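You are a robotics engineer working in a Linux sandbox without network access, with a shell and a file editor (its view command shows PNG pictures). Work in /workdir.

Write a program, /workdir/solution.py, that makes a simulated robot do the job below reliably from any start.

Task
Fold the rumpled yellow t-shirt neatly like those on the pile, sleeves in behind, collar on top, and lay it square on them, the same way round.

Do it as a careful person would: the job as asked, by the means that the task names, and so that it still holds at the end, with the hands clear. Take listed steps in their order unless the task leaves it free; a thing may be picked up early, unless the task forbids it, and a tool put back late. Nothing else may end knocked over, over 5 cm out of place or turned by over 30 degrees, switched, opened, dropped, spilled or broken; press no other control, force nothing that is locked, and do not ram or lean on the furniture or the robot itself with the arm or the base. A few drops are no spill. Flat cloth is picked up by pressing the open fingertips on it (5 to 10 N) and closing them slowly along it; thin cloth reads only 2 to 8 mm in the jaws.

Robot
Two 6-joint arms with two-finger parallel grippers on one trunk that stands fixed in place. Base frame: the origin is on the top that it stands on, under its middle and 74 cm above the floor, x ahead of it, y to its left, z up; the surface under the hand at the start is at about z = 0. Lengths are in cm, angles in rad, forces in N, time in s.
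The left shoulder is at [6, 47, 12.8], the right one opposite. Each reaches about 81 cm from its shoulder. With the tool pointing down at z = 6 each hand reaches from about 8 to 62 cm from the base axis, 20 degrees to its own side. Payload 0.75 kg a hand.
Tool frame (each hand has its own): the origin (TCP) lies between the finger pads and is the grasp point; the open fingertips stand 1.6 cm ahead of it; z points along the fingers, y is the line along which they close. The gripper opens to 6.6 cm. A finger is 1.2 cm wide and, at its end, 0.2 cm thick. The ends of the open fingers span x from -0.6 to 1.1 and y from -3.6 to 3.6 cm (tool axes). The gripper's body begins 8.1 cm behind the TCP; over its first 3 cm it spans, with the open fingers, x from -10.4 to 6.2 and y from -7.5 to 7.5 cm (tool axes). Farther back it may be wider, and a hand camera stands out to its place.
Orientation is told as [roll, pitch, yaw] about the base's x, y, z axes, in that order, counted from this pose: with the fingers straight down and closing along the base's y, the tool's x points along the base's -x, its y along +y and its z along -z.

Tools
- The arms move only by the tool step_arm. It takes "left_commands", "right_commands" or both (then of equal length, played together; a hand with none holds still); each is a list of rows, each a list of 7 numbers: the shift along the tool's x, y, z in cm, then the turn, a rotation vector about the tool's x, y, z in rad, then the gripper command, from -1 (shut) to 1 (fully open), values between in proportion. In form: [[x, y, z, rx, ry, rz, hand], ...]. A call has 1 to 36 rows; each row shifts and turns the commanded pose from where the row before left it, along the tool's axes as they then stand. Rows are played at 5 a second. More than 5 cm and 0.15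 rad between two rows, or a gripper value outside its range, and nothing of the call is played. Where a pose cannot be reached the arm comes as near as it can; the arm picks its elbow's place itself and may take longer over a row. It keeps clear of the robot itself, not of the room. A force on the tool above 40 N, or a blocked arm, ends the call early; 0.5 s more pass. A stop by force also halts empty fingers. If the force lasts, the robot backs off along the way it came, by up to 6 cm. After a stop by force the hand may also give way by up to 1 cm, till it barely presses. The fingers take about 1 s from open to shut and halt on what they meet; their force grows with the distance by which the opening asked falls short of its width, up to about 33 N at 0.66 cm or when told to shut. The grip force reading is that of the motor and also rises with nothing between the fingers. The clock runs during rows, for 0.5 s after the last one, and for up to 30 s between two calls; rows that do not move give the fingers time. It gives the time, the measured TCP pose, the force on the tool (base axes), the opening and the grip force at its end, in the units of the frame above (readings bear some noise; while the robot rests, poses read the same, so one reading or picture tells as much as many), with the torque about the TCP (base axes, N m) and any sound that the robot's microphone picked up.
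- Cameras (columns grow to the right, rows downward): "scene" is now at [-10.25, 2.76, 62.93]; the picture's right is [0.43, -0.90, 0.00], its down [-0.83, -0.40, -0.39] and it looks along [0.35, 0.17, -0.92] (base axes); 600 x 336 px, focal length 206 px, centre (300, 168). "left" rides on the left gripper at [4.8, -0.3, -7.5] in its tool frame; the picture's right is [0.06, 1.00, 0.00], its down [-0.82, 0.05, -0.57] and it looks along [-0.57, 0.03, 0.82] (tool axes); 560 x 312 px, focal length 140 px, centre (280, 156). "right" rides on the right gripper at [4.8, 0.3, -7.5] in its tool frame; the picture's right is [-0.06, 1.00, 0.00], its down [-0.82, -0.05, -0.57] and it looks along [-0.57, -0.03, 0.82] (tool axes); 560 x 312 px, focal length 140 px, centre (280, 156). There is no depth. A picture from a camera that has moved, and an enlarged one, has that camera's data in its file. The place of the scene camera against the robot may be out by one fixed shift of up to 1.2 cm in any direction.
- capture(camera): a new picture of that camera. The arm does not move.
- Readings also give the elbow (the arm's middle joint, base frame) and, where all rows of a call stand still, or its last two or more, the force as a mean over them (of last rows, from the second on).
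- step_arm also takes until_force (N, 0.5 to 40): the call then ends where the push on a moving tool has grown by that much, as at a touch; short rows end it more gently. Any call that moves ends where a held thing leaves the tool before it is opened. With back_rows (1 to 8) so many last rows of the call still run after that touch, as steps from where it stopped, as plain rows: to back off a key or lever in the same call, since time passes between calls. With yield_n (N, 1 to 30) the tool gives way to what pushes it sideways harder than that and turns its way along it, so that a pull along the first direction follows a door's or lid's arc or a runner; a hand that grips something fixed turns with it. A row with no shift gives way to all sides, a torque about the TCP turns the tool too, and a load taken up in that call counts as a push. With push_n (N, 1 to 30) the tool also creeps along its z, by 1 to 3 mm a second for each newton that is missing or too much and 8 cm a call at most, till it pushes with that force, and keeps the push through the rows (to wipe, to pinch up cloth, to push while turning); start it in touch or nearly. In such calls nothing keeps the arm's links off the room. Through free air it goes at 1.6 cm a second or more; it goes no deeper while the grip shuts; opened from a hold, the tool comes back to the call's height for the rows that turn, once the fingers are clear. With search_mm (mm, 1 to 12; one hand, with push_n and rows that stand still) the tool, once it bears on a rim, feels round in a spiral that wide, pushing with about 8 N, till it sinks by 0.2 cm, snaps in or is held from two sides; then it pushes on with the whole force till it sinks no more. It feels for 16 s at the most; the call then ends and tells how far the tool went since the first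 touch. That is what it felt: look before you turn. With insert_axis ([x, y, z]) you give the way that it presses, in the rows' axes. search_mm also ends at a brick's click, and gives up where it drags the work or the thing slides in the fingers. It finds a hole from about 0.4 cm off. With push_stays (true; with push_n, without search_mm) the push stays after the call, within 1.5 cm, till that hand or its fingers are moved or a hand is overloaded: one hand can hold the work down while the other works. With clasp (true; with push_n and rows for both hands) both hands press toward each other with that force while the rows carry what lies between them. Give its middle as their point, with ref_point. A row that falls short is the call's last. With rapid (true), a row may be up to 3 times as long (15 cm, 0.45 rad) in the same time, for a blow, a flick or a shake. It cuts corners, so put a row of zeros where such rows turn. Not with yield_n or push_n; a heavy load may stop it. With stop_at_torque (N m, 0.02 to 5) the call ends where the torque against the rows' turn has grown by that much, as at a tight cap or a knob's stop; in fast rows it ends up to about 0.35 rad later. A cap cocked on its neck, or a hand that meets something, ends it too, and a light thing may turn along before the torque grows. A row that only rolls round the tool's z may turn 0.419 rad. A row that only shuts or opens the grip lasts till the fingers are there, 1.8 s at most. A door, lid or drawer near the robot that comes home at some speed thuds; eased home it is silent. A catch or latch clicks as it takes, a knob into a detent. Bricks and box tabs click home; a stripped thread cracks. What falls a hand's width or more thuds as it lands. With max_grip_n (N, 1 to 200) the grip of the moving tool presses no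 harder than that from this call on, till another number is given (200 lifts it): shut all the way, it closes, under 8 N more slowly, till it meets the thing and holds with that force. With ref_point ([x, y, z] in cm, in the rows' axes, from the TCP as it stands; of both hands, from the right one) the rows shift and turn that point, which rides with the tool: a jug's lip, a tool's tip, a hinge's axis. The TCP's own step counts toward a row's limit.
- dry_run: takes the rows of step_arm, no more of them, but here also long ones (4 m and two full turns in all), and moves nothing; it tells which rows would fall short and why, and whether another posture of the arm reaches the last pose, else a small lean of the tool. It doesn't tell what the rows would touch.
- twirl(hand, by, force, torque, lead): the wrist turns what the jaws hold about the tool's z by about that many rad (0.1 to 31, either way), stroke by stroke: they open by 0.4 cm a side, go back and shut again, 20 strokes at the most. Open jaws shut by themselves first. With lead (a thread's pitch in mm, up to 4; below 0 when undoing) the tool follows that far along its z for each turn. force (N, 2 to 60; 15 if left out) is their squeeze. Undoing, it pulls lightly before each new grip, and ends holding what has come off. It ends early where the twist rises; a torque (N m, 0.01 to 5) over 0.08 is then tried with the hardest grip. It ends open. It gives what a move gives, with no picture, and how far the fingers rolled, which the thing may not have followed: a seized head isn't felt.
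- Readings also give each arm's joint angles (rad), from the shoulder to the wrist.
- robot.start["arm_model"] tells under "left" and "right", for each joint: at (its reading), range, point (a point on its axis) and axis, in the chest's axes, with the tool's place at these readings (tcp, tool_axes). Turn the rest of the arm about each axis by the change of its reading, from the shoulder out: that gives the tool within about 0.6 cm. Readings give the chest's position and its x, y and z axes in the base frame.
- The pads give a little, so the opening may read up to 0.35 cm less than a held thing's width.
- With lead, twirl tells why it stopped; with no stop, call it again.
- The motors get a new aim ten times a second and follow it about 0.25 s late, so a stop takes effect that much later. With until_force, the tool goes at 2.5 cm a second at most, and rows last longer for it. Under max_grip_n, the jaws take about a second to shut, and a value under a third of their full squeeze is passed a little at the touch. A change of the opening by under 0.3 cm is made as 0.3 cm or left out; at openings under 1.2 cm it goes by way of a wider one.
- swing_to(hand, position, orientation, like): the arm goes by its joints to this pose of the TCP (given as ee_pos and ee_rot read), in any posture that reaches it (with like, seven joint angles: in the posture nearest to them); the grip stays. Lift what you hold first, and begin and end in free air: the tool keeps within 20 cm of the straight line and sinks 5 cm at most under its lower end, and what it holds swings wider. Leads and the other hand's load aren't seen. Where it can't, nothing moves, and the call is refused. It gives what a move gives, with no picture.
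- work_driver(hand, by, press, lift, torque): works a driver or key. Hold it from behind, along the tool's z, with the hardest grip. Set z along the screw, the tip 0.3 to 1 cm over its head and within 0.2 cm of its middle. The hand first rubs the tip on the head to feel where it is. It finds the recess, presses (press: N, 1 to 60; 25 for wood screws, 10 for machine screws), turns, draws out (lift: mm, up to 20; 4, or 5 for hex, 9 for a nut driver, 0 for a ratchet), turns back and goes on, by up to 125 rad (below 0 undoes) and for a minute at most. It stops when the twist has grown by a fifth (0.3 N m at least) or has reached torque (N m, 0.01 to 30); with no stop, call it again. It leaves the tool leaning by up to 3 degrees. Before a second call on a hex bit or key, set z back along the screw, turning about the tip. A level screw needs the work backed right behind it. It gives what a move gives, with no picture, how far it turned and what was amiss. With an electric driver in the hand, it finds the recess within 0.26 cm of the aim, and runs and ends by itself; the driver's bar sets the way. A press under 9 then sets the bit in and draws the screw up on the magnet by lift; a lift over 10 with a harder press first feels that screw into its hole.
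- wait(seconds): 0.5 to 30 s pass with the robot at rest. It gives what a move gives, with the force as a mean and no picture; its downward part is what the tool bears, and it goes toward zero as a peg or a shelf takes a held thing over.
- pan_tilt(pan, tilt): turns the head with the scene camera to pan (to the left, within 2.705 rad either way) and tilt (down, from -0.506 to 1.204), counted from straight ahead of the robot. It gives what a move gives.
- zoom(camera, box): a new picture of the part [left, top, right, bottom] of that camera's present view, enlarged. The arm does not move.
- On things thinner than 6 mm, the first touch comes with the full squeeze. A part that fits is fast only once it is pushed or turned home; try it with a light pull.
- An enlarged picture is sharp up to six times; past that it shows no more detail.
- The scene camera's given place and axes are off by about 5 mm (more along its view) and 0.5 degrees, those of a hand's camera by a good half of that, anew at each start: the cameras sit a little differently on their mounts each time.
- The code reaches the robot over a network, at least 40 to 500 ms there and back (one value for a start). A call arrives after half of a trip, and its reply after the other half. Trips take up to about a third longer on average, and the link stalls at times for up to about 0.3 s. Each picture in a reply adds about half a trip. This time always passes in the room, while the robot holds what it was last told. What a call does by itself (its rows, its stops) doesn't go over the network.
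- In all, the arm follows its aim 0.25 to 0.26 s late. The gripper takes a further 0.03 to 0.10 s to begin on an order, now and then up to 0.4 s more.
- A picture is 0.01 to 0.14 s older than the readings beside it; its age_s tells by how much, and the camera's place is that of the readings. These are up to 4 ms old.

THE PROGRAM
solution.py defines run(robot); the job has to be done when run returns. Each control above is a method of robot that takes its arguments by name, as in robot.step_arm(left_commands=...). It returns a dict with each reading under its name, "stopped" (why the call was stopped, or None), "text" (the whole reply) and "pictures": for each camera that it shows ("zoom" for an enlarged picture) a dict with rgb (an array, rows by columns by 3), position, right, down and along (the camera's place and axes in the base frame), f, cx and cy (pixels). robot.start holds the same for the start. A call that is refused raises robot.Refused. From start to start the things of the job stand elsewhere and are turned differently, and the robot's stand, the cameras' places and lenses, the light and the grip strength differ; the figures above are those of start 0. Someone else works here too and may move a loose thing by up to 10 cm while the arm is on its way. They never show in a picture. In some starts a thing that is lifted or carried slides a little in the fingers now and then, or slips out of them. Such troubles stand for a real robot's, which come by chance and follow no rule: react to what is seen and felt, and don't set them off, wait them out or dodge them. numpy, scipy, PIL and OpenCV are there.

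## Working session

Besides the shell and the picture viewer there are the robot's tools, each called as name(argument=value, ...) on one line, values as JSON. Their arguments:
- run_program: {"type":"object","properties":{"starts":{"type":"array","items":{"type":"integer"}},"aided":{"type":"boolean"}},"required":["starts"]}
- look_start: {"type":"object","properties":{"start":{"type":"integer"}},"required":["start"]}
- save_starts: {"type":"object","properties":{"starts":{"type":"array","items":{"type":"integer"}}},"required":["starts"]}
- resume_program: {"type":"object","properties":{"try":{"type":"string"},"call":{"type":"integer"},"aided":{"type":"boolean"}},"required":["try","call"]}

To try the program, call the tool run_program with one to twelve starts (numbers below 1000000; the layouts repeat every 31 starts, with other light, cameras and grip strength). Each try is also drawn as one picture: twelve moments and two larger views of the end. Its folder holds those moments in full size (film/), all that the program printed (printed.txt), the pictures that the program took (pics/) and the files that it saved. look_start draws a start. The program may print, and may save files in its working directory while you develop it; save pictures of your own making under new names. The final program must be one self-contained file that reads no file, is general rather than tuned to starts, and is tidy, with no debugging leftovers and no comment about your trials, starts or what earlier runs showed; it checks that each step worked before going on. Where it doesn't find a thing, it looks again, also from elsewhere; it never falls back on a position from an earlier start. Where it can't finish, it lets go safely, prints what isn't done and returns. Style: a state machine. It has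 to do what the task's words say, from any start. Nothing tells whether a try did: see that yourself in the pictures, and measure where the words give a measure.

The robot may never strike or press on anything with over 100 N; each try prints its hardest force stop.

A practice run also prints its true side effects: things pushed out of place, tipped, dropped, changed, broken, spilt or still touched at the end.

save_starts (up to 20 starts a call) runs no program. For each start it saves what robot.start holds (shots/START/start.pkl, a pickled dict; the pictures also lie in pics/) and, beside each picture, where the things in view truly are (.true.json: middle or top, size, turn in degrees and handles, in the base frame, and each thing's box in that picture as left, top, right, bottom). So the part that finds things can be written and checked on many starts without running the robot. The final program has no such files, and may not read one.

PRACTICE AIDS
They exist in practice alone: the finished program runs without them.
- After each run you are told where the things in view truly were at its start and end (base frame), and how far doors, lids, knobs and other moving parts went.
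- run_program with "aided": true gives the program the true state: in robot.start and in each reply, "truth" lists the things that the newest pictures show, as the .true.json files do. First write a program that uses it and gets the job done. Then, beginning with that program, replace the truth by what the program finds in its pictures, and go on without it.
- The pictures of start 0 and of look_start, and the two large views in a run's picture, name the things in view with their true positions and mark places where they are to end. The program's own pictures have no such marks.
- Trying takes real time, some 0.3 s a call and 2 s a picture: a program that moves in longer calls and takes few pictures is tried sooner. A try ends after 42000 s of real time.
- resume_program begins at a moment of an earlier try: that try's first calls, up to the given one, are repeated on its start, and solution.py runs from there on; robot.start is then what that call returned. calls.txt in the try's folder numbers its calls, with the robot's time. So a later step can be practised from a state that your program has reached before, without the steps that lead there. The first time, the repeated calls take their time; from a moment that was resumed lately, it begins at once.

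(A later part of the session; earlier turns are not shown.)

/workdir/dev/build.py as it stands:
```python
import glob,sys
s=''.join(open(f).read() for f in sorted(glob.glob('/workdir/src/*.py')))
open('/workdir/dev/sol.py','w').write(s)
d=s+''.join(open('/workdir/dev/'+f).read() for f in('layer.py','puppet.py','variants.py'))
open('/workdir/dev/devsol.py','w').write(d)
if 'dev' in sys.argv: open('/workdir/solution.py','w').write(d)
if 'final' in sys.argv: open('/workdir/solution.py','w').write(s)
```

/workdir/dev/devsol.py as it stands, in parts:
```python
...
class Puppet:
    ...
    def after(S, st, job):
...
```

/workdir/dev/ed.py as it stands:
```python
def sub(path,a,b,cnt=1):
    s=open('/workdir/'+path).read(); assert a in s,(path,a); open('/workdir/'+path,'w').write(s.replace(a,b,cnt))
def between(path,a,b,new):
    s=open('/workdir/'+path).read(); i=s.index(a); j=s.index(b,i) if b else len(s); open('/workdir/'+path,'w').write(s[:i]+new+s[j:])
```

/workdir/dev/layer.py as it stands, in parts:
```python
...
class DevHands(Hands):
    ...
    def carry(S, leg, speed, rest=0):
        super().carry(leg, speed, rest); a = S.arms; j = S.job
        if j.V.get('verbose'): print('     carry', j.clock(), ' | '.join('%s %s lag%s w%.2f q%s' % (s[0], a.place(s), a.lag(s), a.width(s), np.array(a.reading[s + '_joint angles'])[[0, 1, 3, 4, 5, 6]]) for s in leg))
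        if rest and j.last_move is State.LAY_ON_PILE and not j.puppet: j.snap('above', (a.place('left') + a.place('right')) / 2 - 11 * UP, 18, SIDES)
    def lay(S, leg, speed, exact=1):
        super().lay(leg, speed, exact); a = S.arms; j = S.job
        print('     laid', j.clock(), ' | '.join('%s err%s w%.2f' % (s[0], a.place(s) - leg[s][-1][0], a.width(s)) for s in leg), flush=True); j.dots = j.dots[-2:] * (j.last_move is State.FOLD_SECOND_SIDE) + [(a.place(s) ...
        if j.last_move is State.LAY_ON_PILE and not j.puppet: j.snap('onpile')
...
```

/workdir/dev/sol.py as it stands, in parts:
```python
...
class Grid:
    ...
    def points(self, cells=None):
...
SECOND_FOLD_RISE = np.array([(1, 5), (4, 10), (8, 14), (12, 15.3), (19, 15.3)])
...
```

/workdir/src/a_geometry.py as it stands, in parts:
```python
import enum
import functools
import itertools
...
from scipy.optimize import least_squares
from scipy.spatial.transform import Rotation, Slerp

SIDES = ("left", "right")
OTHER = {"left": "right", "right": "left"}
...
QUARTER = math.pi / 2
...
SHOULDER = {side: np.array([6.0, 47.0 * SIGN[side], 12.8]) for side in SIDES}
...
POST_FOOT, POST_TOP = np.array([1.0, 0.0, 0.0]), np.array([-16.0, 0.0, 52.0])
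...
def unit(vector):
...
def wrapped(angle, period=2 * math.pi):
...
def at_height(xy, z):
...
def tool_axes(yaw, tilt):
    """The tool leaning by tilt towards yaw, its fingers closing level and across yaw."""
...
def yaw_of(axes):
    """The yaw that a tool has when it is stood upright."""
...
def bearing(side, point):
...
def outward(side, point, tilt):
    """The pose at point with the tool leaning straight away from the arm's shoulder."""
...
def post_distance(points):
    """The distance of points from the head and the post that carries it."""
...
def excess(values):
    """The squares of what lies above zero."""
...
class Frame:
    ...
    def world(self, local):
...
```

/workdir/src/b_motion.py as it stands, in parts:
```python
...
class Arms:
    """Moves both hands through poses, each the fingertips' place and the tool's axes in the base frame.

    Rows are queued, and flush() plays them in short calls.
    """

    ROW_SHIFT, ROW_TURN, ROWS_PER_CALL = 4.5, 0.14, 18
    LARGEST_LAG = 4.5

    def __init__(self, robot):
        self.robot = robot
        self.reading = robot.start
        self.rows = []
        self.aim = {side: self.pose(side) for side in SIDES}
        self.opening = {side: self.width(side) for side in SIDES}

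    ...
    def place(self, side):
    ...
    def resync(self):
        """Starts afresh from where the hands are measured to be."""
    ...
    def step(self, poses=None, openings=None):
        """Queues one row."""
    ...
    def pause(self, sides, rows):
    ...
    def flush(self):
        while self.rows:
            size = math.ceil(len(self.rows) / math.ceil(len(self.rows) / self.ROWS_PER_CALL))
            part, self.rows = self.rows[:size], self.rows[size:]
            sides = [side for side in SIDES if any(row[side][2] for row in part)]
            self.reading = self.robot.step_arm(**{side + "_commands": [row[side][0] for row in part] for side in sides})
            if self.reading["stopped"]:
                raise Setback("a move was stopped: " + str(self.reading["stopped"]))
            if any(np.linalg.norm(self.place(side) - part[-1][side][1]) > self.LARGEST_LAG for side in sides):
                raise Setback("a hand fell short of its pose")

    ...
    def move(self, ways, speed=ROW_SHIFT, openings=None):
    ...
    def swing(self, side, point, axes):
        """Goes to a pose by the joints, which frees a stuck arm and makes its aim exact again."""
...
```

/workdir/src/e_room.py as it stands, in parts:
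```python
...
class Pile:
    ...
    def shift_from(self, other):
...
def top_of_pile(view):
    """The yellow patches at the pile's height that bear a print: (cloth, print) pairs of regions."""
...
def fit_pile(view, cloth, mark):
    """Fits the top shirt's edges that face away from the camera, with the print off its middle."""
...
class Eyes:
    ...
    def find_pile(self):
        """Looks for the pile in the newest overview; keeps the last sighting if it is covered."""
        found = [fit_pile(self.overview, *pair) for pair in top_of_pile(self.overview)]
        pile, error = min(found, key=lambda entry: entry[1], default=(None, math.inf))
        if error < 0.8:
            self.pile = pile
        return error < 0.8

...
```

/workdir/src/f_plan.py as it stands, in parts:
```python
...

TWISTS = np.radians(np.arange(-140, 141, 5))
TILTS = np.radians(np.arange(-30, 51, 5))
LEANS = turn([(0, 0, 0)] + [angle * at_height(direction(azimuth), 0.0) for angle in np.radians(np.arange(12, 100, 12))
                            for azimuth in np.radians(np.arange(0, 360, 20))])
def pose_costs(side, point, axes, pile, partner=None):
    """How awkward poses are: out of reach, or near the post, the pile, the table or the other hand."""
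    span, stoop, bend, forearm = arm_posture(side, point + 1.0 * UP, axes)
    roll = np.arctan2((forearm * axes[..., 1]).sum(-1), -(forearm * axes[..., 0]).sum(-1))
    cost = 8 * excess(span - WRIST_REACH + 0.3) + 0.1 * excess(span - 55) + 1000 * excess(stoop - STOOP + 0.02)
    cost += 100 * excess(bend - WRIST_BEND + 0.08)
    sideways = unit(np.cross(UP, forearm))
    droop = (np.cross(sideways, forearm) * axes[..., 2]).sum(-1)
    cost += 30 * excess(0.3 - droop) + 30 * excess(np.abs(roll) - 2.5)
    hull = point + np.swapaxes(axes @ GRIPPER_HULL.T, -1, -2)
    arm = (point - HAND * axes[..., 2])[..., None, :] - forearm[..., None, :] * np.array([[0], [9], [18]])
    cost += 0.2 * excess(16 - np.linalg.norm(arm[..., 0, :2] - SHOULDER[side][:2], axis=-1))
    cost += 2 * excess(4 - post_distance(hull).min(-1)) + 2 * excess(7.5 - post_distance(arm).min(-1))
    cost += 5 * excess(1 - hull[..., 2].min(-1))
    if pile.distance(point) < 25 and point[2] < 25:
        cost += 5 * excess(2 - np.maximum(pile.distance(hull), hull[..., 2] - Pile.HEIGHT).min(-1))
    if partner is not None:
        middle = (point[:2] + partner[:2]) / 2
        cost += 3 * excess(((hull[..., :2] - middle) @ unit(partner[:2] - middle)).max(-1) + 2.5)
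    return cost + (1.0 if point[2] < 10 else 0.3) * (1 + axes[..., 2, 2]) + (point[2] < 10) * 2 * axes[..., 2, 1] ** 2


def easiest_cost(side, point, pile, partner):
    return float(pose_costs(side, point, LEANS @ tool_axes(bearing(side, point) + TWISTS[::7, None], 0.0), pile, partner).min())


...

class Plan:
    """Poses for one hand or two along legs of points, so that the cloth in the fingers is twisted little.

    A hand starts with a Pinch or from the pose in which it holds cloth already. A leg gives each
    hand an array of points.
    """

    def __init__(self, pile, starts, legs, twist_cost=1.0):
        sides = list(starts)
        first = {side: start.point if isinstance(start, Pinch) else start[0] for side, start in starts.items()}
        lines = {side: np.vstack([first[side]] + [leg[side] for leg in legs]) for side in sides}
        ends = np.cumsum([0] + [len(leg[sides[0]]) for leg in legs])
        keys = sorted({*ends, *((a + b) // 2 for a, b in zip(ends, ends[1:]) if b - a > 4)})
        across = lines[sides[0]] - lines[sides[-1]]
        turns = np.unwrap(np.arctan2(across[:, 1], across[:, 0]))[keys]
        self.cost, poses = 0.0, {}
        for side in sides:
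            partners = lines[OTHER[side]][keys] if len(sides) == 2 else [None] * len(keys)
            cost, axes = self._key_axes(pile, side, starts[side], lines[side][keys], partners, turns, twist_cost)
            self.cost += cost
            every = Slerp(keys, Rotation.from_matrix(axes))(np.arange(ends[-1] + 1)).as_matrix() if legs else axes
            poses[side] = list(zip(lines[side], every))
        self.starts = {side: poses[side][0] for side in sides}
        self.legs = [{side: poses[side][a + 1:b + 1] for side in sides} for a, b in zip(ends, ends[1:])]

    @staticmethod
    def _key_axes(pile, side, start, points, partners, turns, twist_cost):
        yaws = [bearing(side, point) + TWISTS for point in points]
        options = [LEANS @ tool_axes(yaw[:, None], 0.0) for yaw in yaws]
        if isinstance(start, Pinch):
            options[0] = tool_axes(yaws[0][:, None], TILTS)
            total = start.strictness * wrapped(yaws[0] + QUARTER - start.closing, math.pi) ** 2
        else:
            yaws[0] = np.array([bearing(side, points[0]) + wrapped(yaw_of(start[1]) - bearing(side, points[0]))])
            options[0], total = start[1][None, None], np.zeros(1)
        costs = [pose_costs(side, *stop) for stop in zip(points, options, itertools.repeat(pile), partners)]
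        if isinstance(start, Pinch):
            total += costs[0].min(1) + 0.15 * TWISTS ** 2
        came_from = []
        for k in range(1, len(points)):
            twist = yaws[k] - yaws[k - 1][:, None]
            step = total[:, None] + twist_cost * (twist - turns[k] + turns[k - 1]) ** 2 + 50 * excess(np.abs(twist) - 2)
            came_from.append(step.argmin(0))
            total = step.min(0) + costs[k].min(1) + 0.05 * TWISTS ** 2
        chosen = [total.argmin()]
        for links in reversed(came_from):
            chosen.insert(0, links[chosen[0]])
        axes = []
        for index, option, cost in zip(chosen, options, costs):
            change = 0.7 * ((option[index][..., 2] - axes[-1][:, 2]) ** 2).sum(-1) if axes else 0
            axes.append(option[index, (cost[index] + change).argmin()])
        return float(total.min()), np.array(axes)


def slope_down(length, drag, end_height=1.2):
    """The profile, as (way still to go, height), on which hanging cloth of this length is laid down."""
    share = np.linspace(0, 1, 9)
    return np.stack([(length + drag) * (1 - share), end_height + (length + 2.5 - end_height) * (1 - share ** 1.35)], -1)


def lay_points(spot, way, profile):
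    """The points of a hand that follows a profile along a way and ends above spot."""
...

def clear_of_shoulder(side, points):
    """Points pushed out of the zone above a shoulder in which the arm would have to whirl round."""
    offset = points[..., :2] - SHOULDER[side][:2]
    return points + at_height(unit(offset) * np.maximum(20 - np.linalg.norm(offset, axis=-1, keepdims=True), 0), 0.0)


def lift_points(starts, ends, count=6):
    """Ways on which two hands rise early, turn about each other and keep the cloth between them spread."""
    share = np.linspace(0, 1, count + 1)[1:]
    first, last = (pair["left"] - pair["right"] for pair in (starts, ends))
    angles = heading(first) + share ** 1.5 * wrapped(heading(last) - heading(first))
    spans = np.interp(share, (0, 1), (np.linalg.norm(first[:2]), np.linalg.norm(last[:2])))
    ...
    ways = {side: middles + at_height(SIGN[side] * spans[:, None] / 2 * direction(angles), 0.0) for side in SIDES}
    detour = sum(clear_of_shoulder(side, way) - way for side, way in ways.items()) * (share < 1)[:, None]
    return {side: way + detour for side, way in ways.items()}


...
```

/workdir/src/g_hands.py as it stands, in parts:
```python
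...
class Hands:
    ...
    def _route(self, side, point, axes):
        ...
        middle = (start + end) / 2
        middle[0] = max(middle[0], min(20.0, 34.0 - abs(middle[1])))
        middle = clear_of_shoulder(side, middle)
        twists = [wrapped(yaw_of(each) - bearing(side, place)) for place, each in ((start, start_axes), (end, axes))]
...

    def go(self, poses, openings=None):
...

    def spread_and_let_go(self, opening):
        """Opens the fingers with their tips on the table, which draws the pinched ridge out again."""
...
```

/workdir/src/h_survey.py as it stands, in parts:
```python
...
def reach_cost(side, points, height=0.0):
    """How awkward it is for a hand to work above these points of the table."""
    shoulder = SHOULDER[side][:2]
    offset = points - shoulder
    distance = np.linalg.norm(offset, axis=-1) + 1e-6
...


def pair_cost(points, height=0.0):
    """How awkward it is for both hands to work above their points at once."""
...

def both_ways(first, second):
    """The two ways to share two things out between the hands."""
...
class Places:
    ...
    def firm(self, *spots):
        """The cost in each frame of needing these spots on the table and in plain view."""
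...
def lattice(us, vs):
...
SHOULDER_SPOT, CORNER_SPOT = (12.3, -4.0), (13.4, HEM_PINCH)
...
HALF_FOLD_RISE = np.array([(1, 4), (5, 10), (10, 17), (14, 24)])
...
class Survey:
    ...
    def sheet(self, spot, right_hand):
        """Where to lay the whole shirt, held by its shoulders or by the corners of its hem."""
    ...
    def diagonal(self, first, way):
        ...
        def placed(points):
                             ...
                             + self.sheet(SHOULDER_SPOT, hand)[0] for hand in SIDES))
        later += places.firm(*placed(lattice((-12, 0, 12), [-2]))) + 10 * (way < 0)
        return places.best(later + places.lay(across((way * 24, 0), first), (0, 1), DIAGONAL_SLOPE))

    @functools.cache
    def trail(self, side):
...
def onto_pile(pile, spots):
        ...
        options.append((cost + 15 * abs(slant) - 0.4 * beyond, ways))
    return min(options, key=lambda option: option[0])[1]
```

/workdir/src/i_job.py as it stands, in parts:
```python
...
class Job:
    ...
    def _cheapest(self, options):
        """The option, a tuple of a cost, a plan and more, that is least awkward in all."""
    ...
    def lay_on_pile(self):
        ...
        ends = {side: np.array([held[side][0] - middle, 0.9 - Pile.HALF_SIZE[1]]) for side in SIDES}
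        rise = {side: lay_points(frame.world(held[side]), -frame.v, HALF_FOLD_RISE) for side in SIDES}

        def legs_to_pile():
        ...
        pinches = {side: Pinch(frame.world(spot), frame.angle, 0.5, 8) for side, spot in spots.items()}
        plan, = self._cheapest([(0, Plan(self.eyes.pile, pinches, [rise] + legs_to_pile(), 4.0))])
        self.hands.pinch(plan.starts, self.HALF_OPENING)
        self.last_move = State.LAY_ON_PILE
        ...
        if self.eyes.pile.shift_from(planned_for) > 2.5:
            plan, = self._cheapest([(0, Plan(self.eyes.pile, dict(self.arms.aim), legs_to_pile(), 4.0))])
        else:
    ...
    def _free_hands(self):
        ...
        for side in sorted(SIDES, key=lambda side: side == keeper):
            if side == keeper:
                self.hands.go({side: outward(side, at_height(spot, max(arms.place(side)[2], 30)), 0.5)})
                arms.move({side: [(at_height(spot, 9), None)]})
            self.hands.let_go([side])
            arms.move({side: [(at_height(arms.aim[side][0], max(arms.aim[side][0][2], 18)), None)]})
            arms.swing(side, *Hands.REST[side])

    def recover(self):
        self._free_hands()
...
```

View /workdir/runs/012_start18/film.png

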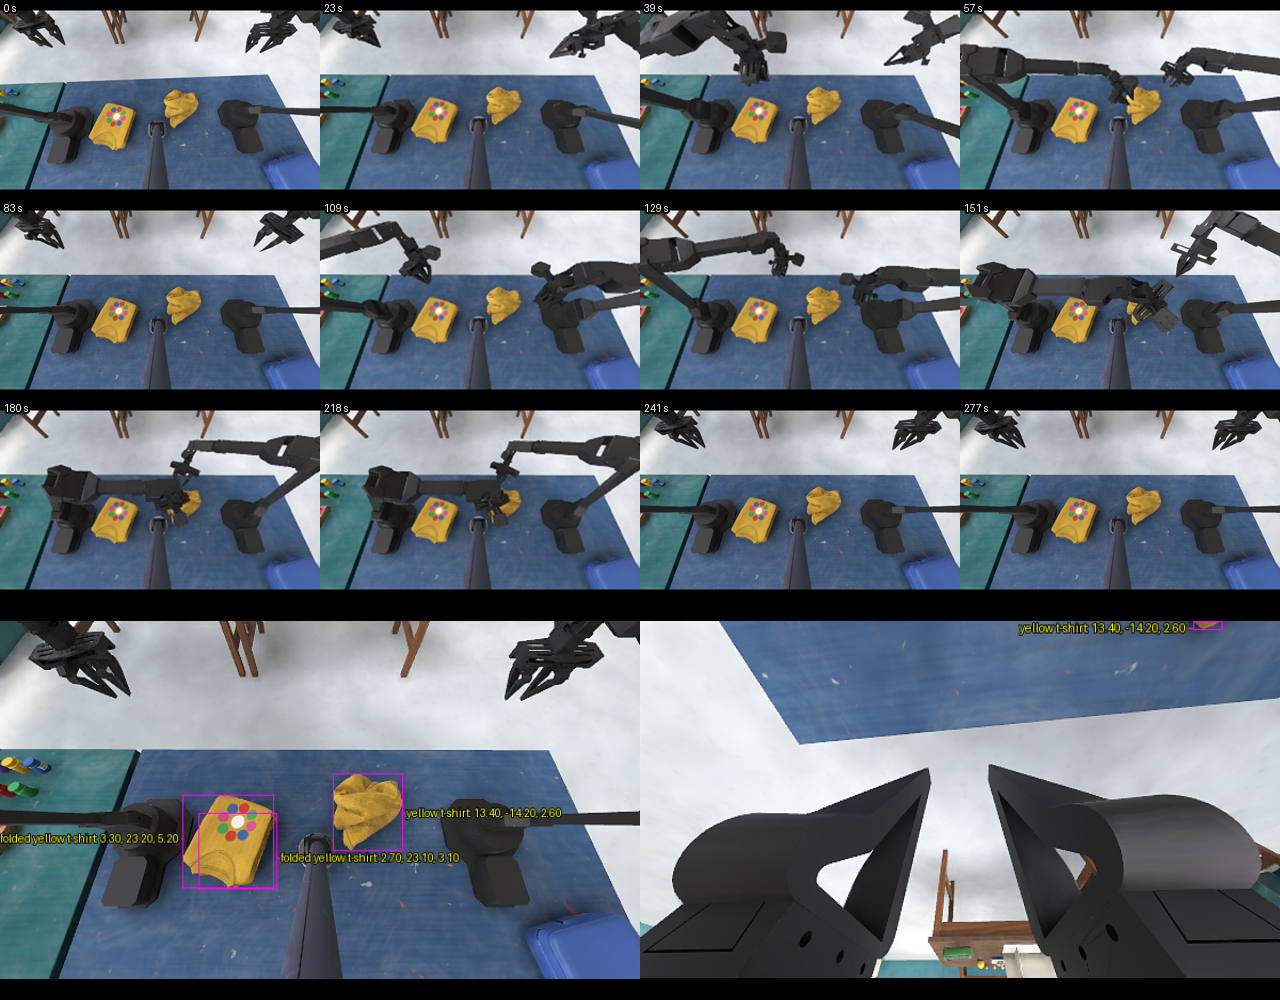

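```bash
cd /workdir; python - <<'EOF'
import sys; sys.path.insert(0,'dev')
from ed import *
F='src/f_plan.py'; J='src/i_job.py'
sub('src/a_geometry.py','import enum\n','import contextlib\nimport enum\n')
sub(F,"cost += 2 * excess(4 - post_distance(hull).min(-1)) + 2 * excess(7.5 - post_distance(arm).min(-1))",
"""gap = np.minimum(post_distance(hull).min(-1), post_distance(arm).min(-1) - 3.5)
    cost += 0.5 * excess(5 - gap) + 15 * excess(2.8 - gap)""")
sub(F,"keys = sorted({*ends, *((a + b) // 2 for a, b in zip(ends, ends[1:]) if b - a > 4)})",
"keys = sorted({*ends, *(key for a, b in zip(ends, ends[1:]) for key in range(a + 2, b - 1, 2))})")
sub(F,"+ twist_cost * (twist","+ 1.6 * twist_cost * (twist")
sub(F,"total = step.min(0) + costs[k].min(1) + 0.05 * TWISTS ** 2","total = step.min(0) + 0.6 * (costs[k].min(1) + 0.05 * TWISTS ** 2)")
sub(F,"change = 0.7 * ((option","change = 1.2 * ((option")
between(F,"def clear_of_shoulder(","def lift_points(",'''def post_gap(side, points, height):
    """How far ahead of the post an arm passes on its way to points at this height; negative if it passes behind."""
    shoulder = SHOULDER[side][:2]
    offset = points[..., :2] - shoulder
    post = POST_FOOT[:2] + np.multiply.outer((height + 8) / POST_TOP[2], (POST_TOP - POST_FOOT)[:2]) - shoulder
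    share = np.clip((offset * post).sum(-1) / ((offset * offset).sum(-1) + 1e-6), 0, 1)
    nearest = share[..., None] * offset - post
    return np.linalg.norm(nearest, axis=-1) * np.where((share < 1) & (nearest[..., 0] < 0), -1, 1)


def detour(side, points):
    """The shifts that take points out of the zone above the shoulder and keep the arm off the post."""
    offset = points[..., :2] - SHOULDER[side][:2]
    shift = unit(offset) * np.maximum(20 - np.linalg.norm(offset, axis=-1, keepdims=True), 0)
    shift[..., 0] += 1.2 * np.maximum(15 - post_gap(side, points, points[..., 2]), 0)
    return at_height(shift, 0.0)


def with_detour(ways, weights):
    """The ways of two hands, shifted alike as far as either of them needs it."""
    left, right = (detour(side, ways[side]) for side in SIDES)
    shift = np.where(np.abs(left) > np.abs(right), left, right) * np.reshape(weights, (-1, 1))
    return {side: way + shift for side, way in ways.items()}


''')
sub(F,'''    detour = sum(clear_of_shoulder(side, way) - way for side, way in ways.items()) * (share < 1)[:, None]
    return {side: way + detour for side, way in ways.items()}
''','''    return with_detour(ways, np.minimum(3 * (1 - share), 1))
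''')
sub('src/g_hands.py',"middle = clear_of_shoulder(side, middle)","middle += detour(side, middle)")
between('src/h_survey.py',"    shoulder = SHOULDER[side][:2]\n    offset = points - shoulder","def pair_cost",'''    distance = np.linalg.norm(points - SHOULDER[side][:2], axis=-1)
    stretch = np.hypot(distance, max(height - 13, 0)) - 0.5 * min(height, 14)
    return (0.01 * excess(stretch - 56) + 0.5 * excess(stretch - 69) + 0.2 * excess(22 - distance)
            + 0.5 * excess(12 - post_gap(side, points, height)))


''')
sub('src/h_survey.py',"""        later += places.firm(*placed(lattice((-12, 0, 12), [-2]))) + 10 * (way < 0)
""","""        later += places.firm(*placed(lattice((-12, 0, 12), [-2])))
        if way < 0:
            later += 10 + min(self.sheet(CORNER_SPOT, hand)[0] for hand in SIDES) - min(self.strips.values(), key=cost_of)[0]
""")
sub('src/h_survey.py',"def both_ways(",'''def cost_of(option):
    return option[0]


def both_ways(''')
sub('src/h_survey.py',"min(options, key=lambda option: option[0])[1]","min(options, key=cost_of)[1]")
sub('src/e_room.py','''        """Looks for the pile in the newest overview; keeps the last sighting if it is covered."""
        found = [fit_pile(self.overview, *pair) for pair in top_of_pile(self.overview)]
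''','''        """Looks for the pile in the newest overview, near where it was; keeps the last sighting if it is covered."""
        found = [fit_pile(self.overview, *pair) for pair in top_of_pile(self.overview)]
        found = [(pile, error) for pile, error in found if self.pile is None or pile.shift_from(self.pile) < 18]
''')
sub(J,"""        rise = {side: lay_points(frame.world(held[side]), -frame.v, HALF_FOLD_RISE) for side in SIDES}
""","""        rise = with_detour({side: lay_points(frame.world(held[side]), -frame.v, HALF_FOLD_RISE) for side in SIDES},
                           (0, 0, 0.4, 1))
""")
sub(J,"""        plan, = self._cheapest([(0, Plan(self.eyes.pile, pinches, [rise] + legs_to_pile(), 4.0))])
""","""        self._cheapest([(0, Plan(self.eyes.pile, pinches, [rise]))])
        plan = Plan(self.eyes.pile, pinches, [rise] + legs_to_pile(), 4.0)
""")
sub(J,"plan, = self._cheapest([(0, Plan(self.eyes.pile, dict(self.arms.aim), legs_to_pile(), 4.0))])","plan = Plan(self.eyes.pile, dict(self.arms.aim), legs_to_pile(), 4.0)")
between(J,"            if side == keeper:\n","    def recover(",'''            if side == keeper:
                with contextlib.suppress(Setback):
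                    self.hands.go({side: outward(side, at_height(spot, max(arms.place(side)[2], 30)), 0.5)})
                    arms.move({side: [(at_height(spot, 9), None)]})
                arms.resync()
            self.hands.withdraw(side)

''')
sub('src/g_hands.py','''    def spread_and_let_go(''','''    def withdraw(self, side):
        """Opens a hand wherever it has got to and takes it to its rest by the joints."""
        arms = self.arms
        arms.step(openings={side: 3.5})
        arms.pause([side], 1)
        with contextlib.suppress(Setback):
            arms.move({side: [(at_height(arms.aim[side][0], max(arms.aim[side][0][2], self.TRAVEL_HEIGHT)), None)]})
        arms.resync()
        arms.swing(side, *self.REST[side])

    def spread_and_let_go(''')
sub('src/b_motion.py','''            if self.reading["stopped"]:
''','''            if self.reading["stopped"]:
''')
sub('src/b_motion.py','''            if any(np.linalg.norm(self.place(side) - part[-1][side][1]) > self.LARGEST_LAG for side in sides):''',
'''            if "out of reach" in self.reading["text"] or any(
                    np.linalg.norm(self.place(side) - part[-1][side][1]) > self.LARGEST_LAG for side in sides):''')
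sub('src/b_motion.py','LARGEST_LAG = 4.5','LARGEST_LAG = 5.5')
# dev: log every Plan of the transfer
sub('dev/layer.py',"""        super().carry(leg, speed, rest); a = S.arms; j = S.job
""","""        a = S.arms; j = S.job
        if j.V.get('verbose'):
            c = [max(float(pose_costs(s, *leg[s][k], j.eyes.pile, leg[OTHER[s]][k][0] if len(leg) == 2 else None)) for s in leg) for k in range(len(next(iter(leg.values()))))]
            if max(c) > 6: print('     costs', np.round(c))
        super().carry(leg, speed, rest)
""")
sub('dev/layer.py',"if j.V.get('verbose'): print('     carry'","if j.V.get('verbose') == 1: print('     carry'")
EOF
grep -n "resync" src/b_motion.py; python dev/build.py; for s in 0 1 10 18 13 28 30; do timeout 500 python dev/fake.py $s "dict(verbose=2)" 2>&1 | grep -v "press \|laid \|CALIB\|CHECK\|DONE\|pile \[\|look area" | sed -e "s/\] {.*/]/" | cut -c1-150 | awk '{printf "%s%s", (/^\[|^=/?"\n":""), $0}'; done
```

```text
38:    def resync(self):

===== 0
[4] 2s/1 SHAKE_OUT   plan [(51.1, 0.2), (38.8, 4.3)] ['right', ([54.0, -23.0], -68)]   plan [(29.0, 1.0), (45.2, 0.9)] []
[21] 39s/4 LAY_BY_SHOULDERS   plan [(28.2, 3.1), (152.4, 694.2)] [([35.0, 22.0], 150)]
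[33] 65s/5 FOLD_FIRST_SIDE   plan [(179.4, 992.6), (285.8, 1920.8), (23.9, 9.0), (43.8, 8.8)] [-1, ([32.0, 21.0], 15)]
[44] 91s/7 FOLD_SECOND_SIDE   plan [(0.0, 1.9), (49.2, 1424.6)] []
[56] 116s/8 LAY_ON_PILE   plan [(0.0, 1.7)] []The shirt lies folded on the pile.
===== 1
[4] 1s/0 SHAKE_OUT   plan [(86.2, 2.2), (47.7, 0.7)] ['right', ([22.0, -29.0], -68)]   plan [(46.7, 0.2), (91.4, 1.2)] []     costs [0. 0. 0. 0. 1. 9. 0.]
[21] 36s/2 LAY_BY_SHOULDERS   plan [(39.5, 2.4), (110.5, 176.1)] [([26.0, -15.0], -120)]
[32] 61s/3 FOLD_FIRST_SIDE   plan [(55.4, 8.4), (10.1, 1.2)] [1, ([17.0, -12.0], -112)]
[44] 86s/4 FOLD_SECOND_SIDE   plan [(94.4, 446.3), (0.8, 0.3)] []
[53] 104s/5 LAY_ON_PILE   plan [(0.0, 3.7)] []The shirt lies folded on the pile.
===== 10
[4] 1s/1 SHAKE_OUT   plan [(74.6, 5.1), (82.9, 0.6)] ['left', ([25.0, -4.0], 22)]     costs [0. 1. 6.]   plan [(66.9, 1.7), (115.5, 0.6)] []
[23] 41s/3 LAY_BY_SHOULDERS   plan [(121.3, 375.8), (50.7, 1.8)] [([17.0, -22.0], -7)]
[35] 67s/4 LAY_BY_HEM   plan [(1020.2, 889.1), (947.2, 14.1)] [([29.0, -6.0], 30)]     costs [14.  0.  0.  0.  0.  0.  1.]
[47] 95s/6 SHAKE_OUT   plan [(168.9, 66.3), (199.0, 1.0)] ['right', ([25.0, -35.0], -60)]   plan [(196.9, 0.6), (264.4, 31.2)] []     costs [ 0.  0.  0.  0.  0. 17.  0.]
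[65] 134s/8 LAY_BY_HEM   plan [(79.8, 6.8), (105.8, 3.9)] [([23.0, -18.0], 158)]
[76] 157s/9 LAY_BY_SHOULDERS   plan [(77.8, 2.9), (106.3, 93.8)] [([30.0, -18.0], -135)]
[88] 184s/10 FOLD_FIRST_SIDE   plan [(60.5, 9.9), (57.3, 3.8)] [1, ([25.0, -18.0], -105)]
[101] 210s/11 FOLD_SECOND_SIDE   plan [(215.0, 2584.0), (0.1, 0.5)] []
[111] 229s/12 LAY_ON_PILE   plan [(0.0, 2.4)] []The shirt lies folded on the pile.
===== 18
[4] 1s/0 SHAKE_OUT   plan [(75.6, 1.2), (51.4, 0.8)] ['right', ([22.0, -29.0], -68)]   plan [(50.4, 0.4), (75.8, 0.6)] []
[22] 39s/2 LAY_BY_SHOULDERS   plan [(41.1, 3.0), (114.9, 314.8)] [([24.0, -11.0], -105)]
[33] 65s/3 FOLD_FIRST_SIDE   plan [(70.5, 10.8), (11.6, 0.7)] [1, ([15.0, -10.0], -112)]
[45] 90s/4 FOLD_SECOND_SIDE   plan [(74.5, 236.9), (0.6, 0.3)] []
[54] 108s/5 LAY_ON_PILE   plan [(0.0, 7.8)] []     costs [ 0.  0.  0.  0. 20.  1.]     costs [ 2.  0. 80.  0.]     costs [8. 0.]The shirt lies folded on the pile.
===== 13
[4] 3s/1 SHAKE_OUT   plan [(2.5, 0.3), (8.3, 0.4)] ['left', ([34.0, 17.0], 38)]   plan [(2.2, 0.3), (13.7, 0.5)] []
[21] 38s/4 LAY_BY_SHOULDERS   plan [(30.8, 5.3), (2.2, 0.6)] [([31.0, 10.0], 0)]
[32] 62s/5 FOLD_FIRST_SIDE   plan [(1.8, 1.7), (2.9, 1.9), (5.6, 8.3), (60.7, 268.4)] [1, ([35.0, 2.0], 38)]
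[44] 86s/6 FOLD_SECOND_SIDE   plan [(0.0, 0.7), (44.7, 176.3)] []
[54] 105s/7 LAY_ON_PILE   plan [(0.0, 0.8)] []     costs [2. 7.]The shirt lies folded on the pile.
===== 28
[4] 1s/1 SHAKE_OUT   plan [(19.9, 0.3), (22.1, 1.3)] ['left', ([34.0, 19.0], 38)]   plan [(19.6, 0.4), (33.1, 0.3)] []
[21] 36s/4 LAY_BY_SHOULDERS   plan [(220.7, 1932.6), (19.0, 1.1)] [([33.0, 16.0], 7)]
[32] 61s/4 FOLD_FIRST_SIDE   plan [(23.5, 5.8), (53.7, 5.9), (13.6, 11.2), (188.9, 1340.9)] [-1, ([32.0, 19.0], 22)]
[44] 87s/6 FOLD_SECOND_SIDE   plan [(0.0, 0.7), (54.6, 1298.0)] []
[54] 106s/6 LAY_ON_PILE   plan [(0.0, 1.8)] []The shirt lies folded on the pile.
===== 30
[4] 1s/1 SHAKE_OUT   plan [(11.6, 0.3), (17.0, 0.6)] ['left', ([32.0, 22.0], 45)]   plan [(11.3, 0.4), (22.7, 0.2)] []
[21] 37s/3 LAY_BY_SHOULDERS   plan [(183.9, 1451.3), (10.7, 0.9)] [([31.0, 14.0], 0)]
[33] 62s/4 FOLD_FIRST_SIDE   plan [(8.3, 3.1), (20.9, 4.3), (15.6, 12.9), (107.2, 593.7)] [1, ([33.0, 14.0], 38)]
[44] 86s/6 FOLD_SECOND_SIDE   plan [(0.1, 0.5), (180.4, 2201.8)] []
[54] 106s/6 LAY_ON_PILE   plan [(0.0, 2.5)] []     costs [1. 0. 7. 0.]The shirt lies folded on the pile.
```

```bash
cd /workdir; python - <<'EOF'
import sys; sys.path.insert(0,'dev')
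from ed import *
F='src/f_plan.py'; J='src/i_job.py'
between(F,"class Plan:","def slope_down(",'''class Plan:
    """Poses for one hand or two along legs of points, so that the cloth in the fingers is twisted little.

    A hand starts with a Pinch or from the pose in which it holds cloth already. A leg gives each
    hand an array of points.
    """

    def __init__(self, pile, starts, legs, twist_cost=1.0):
        sides = list(starts)
        first = {side: start.point if isinstance(start, Pinch) else start[0] for side, start in starts.items()}
        lines = {side: np.vstack([first[side]] + [leg[side] for leg in legs]) for side in sides}
        ends = np.cumsum([0] + [len(leg[sides[0]]) for leg in legs])
        between = lines[sides[0]] - lines[sides[-1]]
        turns = np.unwrap(np.arctan2(between[:, 1], between[:, 0]))
        self.cost, poses = 0.0, {}
        for side in sides:
            partners = lines[OTHER[side]] if len(sides) == 2 else [None] * len(turns)
            cost, axes = self._axes_along(pile, side, starts[side], lines[side], partners, turns, twist_cost)
            self.cost += cost
            poses[side] = list(zip(lines[side], axes))
        self.starts = {side: poses[side][0] for side in sides}
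        self.legs = [{side: poses[side][a + 1:b + 1] for side in sides} for a, b in zip(ends, ends[1:])]

    @staticmethod
    def _axes_along(pile, side, start, points, partners, turns, twist_cost):
        """Chooses first the yaw at each point and then the lean, each time for the whole way at once."""
        yaws = [bearing(side, point) + TWISTS for point in points]
        options = [LEANS @ tool_axes(yaw[:, None], 0.0) for yaw in yaws]
        if isinstance(start, Pinch):
            yaws[0] = bearing(side, points[0]) + FINE_TWISTS
            options[0] = tool_axes(yaws[0][:, None], TILTS)
            first = start.strictness * wrapped(yaws[0] + QUARTER - start.closing, math.pi) ** 2 + 0.15 * FINE_TWISTS ** 2
        else:
            yaws[0] = np.array([bearing(side, points[0]) + wrapped(yaw_of(start[1]) - bearing(side, points[0]))])
            options[0], first = start[1][None, None], 0.0
        costs = [pose_costs(side, *stop) for stop in zip(points, options, itertools.repeat(pile), partners)]
        twists = [after - before[:, None] for before, after in zip(yaws, yaws[1:])]
        total, chosen = cheapest_chain(
            [first + costs[0].min(1)] + [0.35 * (cost.min(1) + 0.05 * TWISTS ** 2) for cost in costs[1:]],
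            [3 * twist_cost * (twist - shared) ** 2 + 50 * excess(np.abs(twist) - 1)
             for twist, shared in zip(twists, np.diff(turns))])
        options = [option[index] for option, index in zip(options, chosen)]
        _, leans = cheapest_chain([cost[index] * (1 if k else 4) for k, (cost, index) in enumerate(zip(costs, chosen))],
                                  [6 * (1 - before[..., 2] @ after[..., 2].T) for before, after in zip(options, options[1:])])
        return total, [option[index] for option, index in zip(options, leans)]


def cheapest_chain(costs, step_costs):
    """One choice from each list of costs, so that they and the steps between them cost least: (cost, choices)."""
    total, came_from = costs[0], []
    for cost, step in zip(costs[1:], step_costs):
        ways = total[:, None] + step
        came_from.append(ways.argmin(0))
        total = ways.min(0) + cost
    chosen = [total.argmin()]
    for links in reversed(came_from):
        chosen.insert(0, links[chosen[0]])
    return float(total.min()), chosen


''')
sub(F,"TWISTS = np.radians(np.arange(-140, 141, 5))","FINE_TWISTS, TWISTS = np.radians(np.arange(-140, 141, 4)), np.radians(np.arange(-140, 141, 10))")
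sub(F,"TWISTS[::7, None]","TWISTS[::4, None]")
sub('src/a_geometry.py',"import Rotation, Slerp","import Rotation")
EOF
python dev/build.py; for s in 0 1 18 13 30; do timeout 500 python dev/fake.py $s "dict(verbose=2)" 2>&1 | grep -v "press \|laid \|CALIB\|CHECK\|DONE\|pile \[\|look area" | sed -e "s/plan \[.*\] {/{/" | cut -c1-150 | awk '{printf "%s%s", (/^\[|^=/?"\n":""), $0}'; done
```

```text
===== 0
[4] 2s/1 SHAKE_OUT   {'r': [(63, 25), (58, 96), (25, 24)]}   {'r': [(25, 24), (27, 60), (52, 24)], 'l': [(-64, 25), (-43, 12), (-33, 12)]}
[21] 39s/4 LAY_BY_SHOULDERS   {'l': [(-86, 15), (-75, 84), (-65, 12)], 'r': [(125, 25), (62, 84), (93, 36)]}
[33] 65s/5 FOLD_FIRST_SIDE   {'l': [(-30, 5), (-165, 84), (-146, 0)], 'r': [(2, 40), (-73, 24), (-43, 48)]}
[44] 91s/6 FOLD_SECOND_SIDE   {'l': [(10, 5), (14, 12), (7, 12)], 'r': [(-168, 5), (-163, 60), (-169, 12)]}
[56] 116s/7 LAY_ON_PILE   {'l': [(-75, 30), (-72, 36)], 'r': [(102, 45), (88, 72)]}The shirt lies folded on the pile.
===== 1
[4] 1s/1 SHAKE_OUT   {'r': [(7, 5), (36, 72), (26, 12)]}   {'r': [(26, 12), (36, 0), (40, 0)], 'l': [(-79, 10), (-80, 12), (-60, 12)]}
[21] 36s/3 LAY_BY_SHOULDERS   {'l': [(-117, 35), (-82, 36), (-90, 48)], 'r': [(-22, 5), (39, 84), (28, 12)]}
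[32] 61s/4 FOLD_FIRST_SIDE   {'r': [(56, 5), (71, 12), (73, 0)], 'l': [(-113, 0), (-97, 72), (-84, 24)]}
[43] 85s/5 FOLD_SECOND_SIDE   {'l': [(-110, 0), (-115, 0), (-108, 0)], 'r': [(65, 0), (63, 0), (50, 0)]}
[52] 103s/5 LAY_ON_PILE   {'l': [(-173, 10), (-171, 60)], 'r': [(-23, 10), (-24, 12)]}The shirt lies folded on the pile.
===== 18
[4] 1s/1 SHAKE_OUT   {'r': [(148, 40), (106, 72), (46, 12)]}   {'r': [(46, 12), (33, 0), (37, 0)], 'l': [(-79, 10), (-95, 12), (-74, 12)]}
[22] 40s/3 LAY_BY_SHOULDERS   {'l': [(-113, 25), (-53, 24), (-79, 48)], 'r': [(111, 15), (109, 96), (94, 12)]}
[33] 65s/4 FOLD_FIRST_SIDE   {'r': [(72, 5), (55, 12), (57, 0)], 'l': [(-101, 0), (-77, 72), (-67, 24)]}
[44] 89s/5 FOLD_SECOND_SIDE   {'l': [(-111, 0), (-118, 0), (-109, 0)], 'r': [(69, 0), (77, 0), (68, 0)]}
[54] 109s/6 LAY_ON_PILE   {'l': [(-172, 5), (-171, 48)], 'r': [(-18, 10), (-21, 12)]}The shirt lies folded on the pile.
===== 13
[4] 3s/1 SHAKE_OUT   {'l': [(-79, 20), (-68, 72), (-51, 12)]}   {'l': [(-51, 12), (-22, 24), (-42, 12)], 'r': [(30, 5), (59, 24), (61, 12)]}
[21] 38s/4 LAY_BY_SHOULDERS   {'r': [(100, 10), (56, 48), (57, 24)], 'l': [(-27, 15), (-70, 24), (-61, 12)]}
[32] 62s/5 FOLD_FIRST_SIDE   {'l': [(-4, 35), (20, 24), (10, 36)], 'r': [(5, 10), (46, 60), (48, 24)]}
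[43] 86s/7 FOLD_SECOND_SIDE   {'l': [(36, 0), (30, 36), (35, 12)], 'r': [(37, 0), (37, 0), (31, 0)]}
[53] 105s/8 LAY_ON_PILE   {'l': [(-52, 30), (-52, 36)], 'r': [(125, 30), (119, 60)]}     costs [3. 7.]The shirt lies folded on the pile.
===== 30
[4] 1s/1 SHAKE_OUT   {'l': [(-70, 20), (-68, 72), (-54, 12)]}   {'l': [(-54, 12), (-23, 60), (-15, 12)], 'r': [(39, 5), (48, 24), (34, 0)]}
[21] 37s/4 LAY_BY_SHOULDERS   {'r': [(72, 40), (65, 60), (69, 24)], 'l': [(-52, 10), (-62, 24), (-36, 12)]}
[33] 62s/5 FOLD_FIRST_SIDE   {'l': [(-1, 25), (19, 12), (18, 12)], 'r': [(5, 5), (37, 84), (49, 24)]}
[43] 85s/7 FOLD_SECOND_SIDE   {'l': [(38, 5), (28, 24), (38, 12)], 'r': [(41, 10), (38, 12), (45, 12)]}
[53] 105s/8 LAY_ON_PILE   {'l': [(-52, 30), (-60, 36)], 'r': [(117, 45), (106, 72)]}The shirt lies folded on the pile.
```

```bash
cd /workdir; python - <<'EOF'
import sys; sys.path.insert(0,'dev')
from ed import *
F='src/f_plan.py'
sub(F,"FINE_TWISTS, TWISTS = np.radians(np.arange(-140, 141, 4)), np.radians(np.arange(-140, 141, 10))","TWIST_STEP = math.radians(10)\nTWISTS = TWIST_STEP * np.arange(-14, 15)")
between(F,"        yaws = [bearing(side, point) + TWISTS for point in points]","        costs = [pose_costs",'''        pinching = isinstance(start, Pinch)
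        natural = (start.closing - QUARTER if pinching else yaw_of(start[1])) + turns - turns[0]
        bearings = np.unwrap([bearing(side, point) for point in points])
        yaws = list((bearings + wrapped(natural - bearings, TWIST_STEP))[:, None] + TWISTS)
        options = [LEANS @ tool_axes(yaw[:, None], 0.0) for yaw in yaws]
        if pinching:
            options[0] = tool_axes(yaws[0][:, None], TILTS)
            first = start.strictness * wrapped(yaws[0] - natural[0], math.pi) ** 2 + 0.15 * TWISTS ** 2
        else:
            yaws[0] = bearings[:1] + wrapped(natural[0] - bearings[0])
            options[0], first = start[1][None, None], 0.0
''')
EOF
python dev/build.py; for s in 1 18 30; do timeout 500 python dev/fake.py $s "dict(verbose=2)" 2>&1 | grep -v "press \|laid \|CALIB\|CHECK\|DONE\|pile \[\|look area" | sed -e "s/plan \[.*\] {/{/" | cut -c1-150 | awk '{printf "%s%s", (/^\[|^=/?"\n":""), $0}'; done
```

```text
===== 1
[4] 1s/0 SHAKE_OUT   {'r': [(151, 25), (111, 72), (51, 12)]}   {'r': [(51, 12), (40, 0), (40, 0)], 'l': [(-80, 10), (-90, 12), (-90, 12)]}
[22] 39s/2 LAY_BY_SHOULDERS   {'l': [(-113, 35), (-84, 36), (-84, 48)], 'r': [(-24, 5), (15, 84), (15, 12)]}
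[33] 63s/3 FOLD_FIRST_SIDE   {'r': [(60, 5), (68, 12), (68, 0)], 'l': [(-120, 0), (-112, 72), (-112, 24)]}
[44] 88s/4 FOLD_SECOND_SIDE   {'l': [(-113, 0), (-113, 0), (-113, 0)], 'r': [(67, 0), (67, 0), (67, 0)]}
[53] 106s/5 LAY_ON_PILE   {'l': [(-173, 10), (-173, 60)], 'r': [(-23, 10), (-23, 12)]}The shirt lies folded on the pile.
===== 18
[4] 1s/1 SHAKE_OUT   {'r': [(148, 40), (108, 72), (48, 12)]}   {'r': [(48, 12), (45, 0), (45, 0)], 'l': [(-82, 10), (-75, 12), (-75, 12)]}
[22] 40s/2 LAY_BY_SHOULDERS   {'l': [(-116, 25), (-59, 24), (-69, 48)], 'r': [(113, 15), (109, 96), (109, 12)]}
[33] 65s/3 FOLD_FIRST_SIDE   {'r': [(75, 5), (68, 12), (68, 0)], 'l': [(-105, 0), (-112, 72), (-112, 24)]}
[44] 89s/4 FOLD_SECOND_SIDE   {'l': [(-112, 0), (-112, 0), (-112, 0)], 'r': [(68, 0), (68, 0), (68, 0)]}
[53] 107s/5 LAY_ON_PILE   {'l': [(-172, 5), (-172, 48)], 'r': [(-22, 10), (-22, 12)]}The shirt lies folded on the pile.
===== 30
[4] 1s/1 SHAKE_OUT   {'l': [(-71, 20), (-71, 72), (-51, 12)]}   {'l': [(-51, 12), (-27, 60), (-27, 12)], 'r': [(42, 5), (56, 24), (56, 24)]}
[21] 37s/4 LAY_BY_SHOULDERS   {'r': [(75, 40), (65, 60), (65, 24)], 'l': [(-57, 15), (-66, 24), (-66, 12)]}
[32] 61s/4 FOLD_FIRST_SIDE   {'l': [(0, 25), (38, 12), (38, 12)], 'r': [(0, 5), (38, 84), (38, 24)]}
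[42] 84s/6 FOLD_SECOND_SIDE   {'l': [(37, 5), (37, 24), (37, 12)], 'r': [(37, 10), (37, 12), (37, 12)]}
[52] 104s/7 LAY_ON_PILE   {'l': [(-53, 30), (-53, 36)], 'r': [(117, 45), (117, 72)]}The shirt lies folded on the pile.
```

```bash
cd /workdir; cat > dev/variants.py <<'EOF'


BASE = dict(air=0, verbose=1, TIME_LIMIT=135, MOST_SETBACKS=2, refolds=10)
VAR = {5: dict(PRESS_DEPTH=1.0), 9: dict(PRESS_DEPTH=1.0, HALF_OPENING=5.5), 14: dict(SWEEP=0.0, RELEASE=2.5),
       24: dict(SLACK=0.0, FOLD_MARGIN=1.0), 25: dict(SECOND_FOLD_RISE=[(1, 5), (4, 10), (8, 15), (12, 17.5), (19, 17.5)]),
       30: dict(HALF_INSET=3.0)}
EOF
python dev/build.py dev; timeout 300 python dev/fake.py 25 "dict(D.VAR[25])" | tail -2
```

```text
[63] 131s/8 DONE
The shirt lies folded on the pile.
```

run_program(starts=[4,5,9,14,24,25,30,28,16,1,18,3])

```text
start 4: the simulator could not run this start; take another

start 5: the simulator could not run this start; take another

start 9: the simulator could not run this start; take another

start 14: the simulator could not run this start; take another

start 24: the simulator could not run this start; take another

start 25: the program ran to its end; ended at 187 s after 81 calls; force stops 0; side effects: none; picture: runs/013_start25/film.png
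truly, at the start (base frame, cm): yellow t-shirt middle [7.6, 15.0, 2.6], its own corners (two of the hem, then the upper outer ends) [[9.4, 14.5, 0.1], [5.4, 19.9, 0.1], [2.9, 23.2, 0.5], [14.9, 8.4, 0.1]], the middle of its top edge [6.3, 26.4, 0.1], 24% lying open; folded yellow t-shirt middle [24.6, -21.5, 5.2], turned -68.0 degrees; folded yellow t-shirt middle [25.0, -21.2, 3.1], turned -67.0 degrees; folded yellow t-shirt middle [24.7, -21.8, 1.0], turned -69.0 degrees; lunch box lid middle [47.7, 56.9, 6.7], turned to -0.0 degrees (shut 0.0, open 105.0); lunch box middle [48.0, 57.0, 2.2], turned -78.0 degrees; water bottle middle [48.0, -85.0, 10.7], turned -78.0 degrees
truly, at the end (base frame, cm): yellow t-shirt middle [22.3, -21.3, 6.9], its own corners (two of the hem, then the upper outer ends) [[25.1, -9.3, 2.2], [35.4, -24.2, 7.4], [26.9, -19.6, 6.8], [27.4, -18.1, 7.0]], the middle of its top edge [32.7, -16.8, 6.4], 33% lying open; lunch box lid middle [47.7, 56.9, 6.7], turned to -0.0 degrees (shut 0.0, open 105.0); lunch box middle [48.0, 57.0, 2.2], turned -78.0 degrees; folded yellow t-shirt middle [24.6, -21.5, 5.2], turned -68.0 degrees; folded yellow t-shirt middle [25.0, -21.2, 3.1], turned -67.0 degrees; folded yellow t-shirt middle [24.7, -21.8, 1.0], turned -69.0 degrees; lid middle [48.0, -85.0, 21.0], turned -78.0 degrees; water bottle middle [48.0, -85.0, 10.7], turned -78.0 degrees
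truly, parts that move: lunch box lid turns from 0 (shut) to 105 (open) degrees: -0 at the start, -0 to -0 on the way, -0 at the end

start 30: the simulator could not run this start; take another

start 28: the program ran to its end; ended at 148 s after 70 calls; force stops 0; side effects: none; picture: runs/013_start28/film.png
truly, at the start (base frame, cm): yellow t-shirt middle [12.3, 13.6, 2.6], its own corners (two of the hem, then the upper outer ends) [[13.9, 12.4, 0.1], [12.2, 18.9, 0.1], [11.1, 23.0, 0.5], [16.6, 4.6, 0.1]], the middle of its top edge [15.5, 24.6, 0.1], 24% lying open; lid middle [48.0, -80.0, 21.0], turned -78.0 degrees; lunch box lid middle [47.7, 61.9, 6.7], turned to -0.0 degrees (shut 0.0, open 105.0); water bottle middle [48.0, -80.0, 10.7], turned -78.0 degrees; folded yellow t-shirt middle [21.9, -14.8, 5.2], turned -65.0 degrees; lunch box middle [48.0, 62.0, 2.2], turned -78.0 degrees; folded yellow t-shirt middle [22.1, -14.6, 3.1], turned -63.0 degrees; folded yellow t-shirt middle [21.9, -15.3, 1.0], turned -66.0 degrees
truly, at the end (base frame, cm): yellow t-shirt middle [30.0, 18.1, 0.6], its own corners (two of the hem, then the upper outer ends) [[35.7, 10.5, 0.6], [8.1, 0.9, 0.5], [42.6, -1.4, 0.7], [35.0, 43.6, 2.7]], the middle of its top edge [45.6, 24.8, 0.2], 67% lying open; lunch box lid middle [47.7, 61.9, 6.7], turned to -0.0 degrees (shut 0.0, open 105.0); lunch box middle [48.0, 62.0, 2.2], turned -78.0 degrees; lid middle [48.0, -80.0, 21.0], turned -78.0 degrees; folded yellow t-shirt middle [21.9, -14.8, 5.2], turned -65.0 degrees; water bottle middle [48.0, -80.0, 10.7], turned -78.0 degrees; folded yellow t-shirt middle [22.1, -14.6, 3.1], turned -63.0 degrees; folded yellow t-shirt middle [21.9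, -15.3, 1.0], turned -66.0 degrees
truly, parts that move: lunch box lid turns from 0 (shut) to 105 (open) degrees: -0 at the start, -0 to -0 on the way, -0 at the end

start 16: the simulator could not run this start; take another

start 1: the simulator could not run this start; take another

start 18: the program ran to its end; ended at 164 s after 63 calls; force stops 0; side effects: none; picture: runs/013_start18/film.png
truly, at the start (base frame, cm): yellow t-shirt middle [13.4, -14.2, 2.6], its own corners (two of the hem, then the upper outer ends) [[11.5, -14.2, 0.1], [16.8, -18.3, 0.1], [20.2, -20.8, 0.5], [4.5, -9.9, 0.1]], the middle of its top edge [17.8, -24.8, 0.1], 24% lying open
truly, at the end (base frame, cm): yellow t-shirt middle [26.8, -14.5, 0.9], its own corners (two of the hem, then the upper outer ends) [[31.6, -4.6, 2.8], [35.7, 7.1, -4.4], [11.1, -3.7, 0.4], [29.0, -29.5, 2.4]], the middle of its top edge [17.8, -28.3, 0.2], 52% lying open; folded yellow t-shirt middle [3.3, 23.2, 5.2], turned 71.0 degrees; folded yellow t-shirt middle [2.7, 23.1, 3.1], turned 72.0 degrees

start 3: the simulator could not run this start; take another
```

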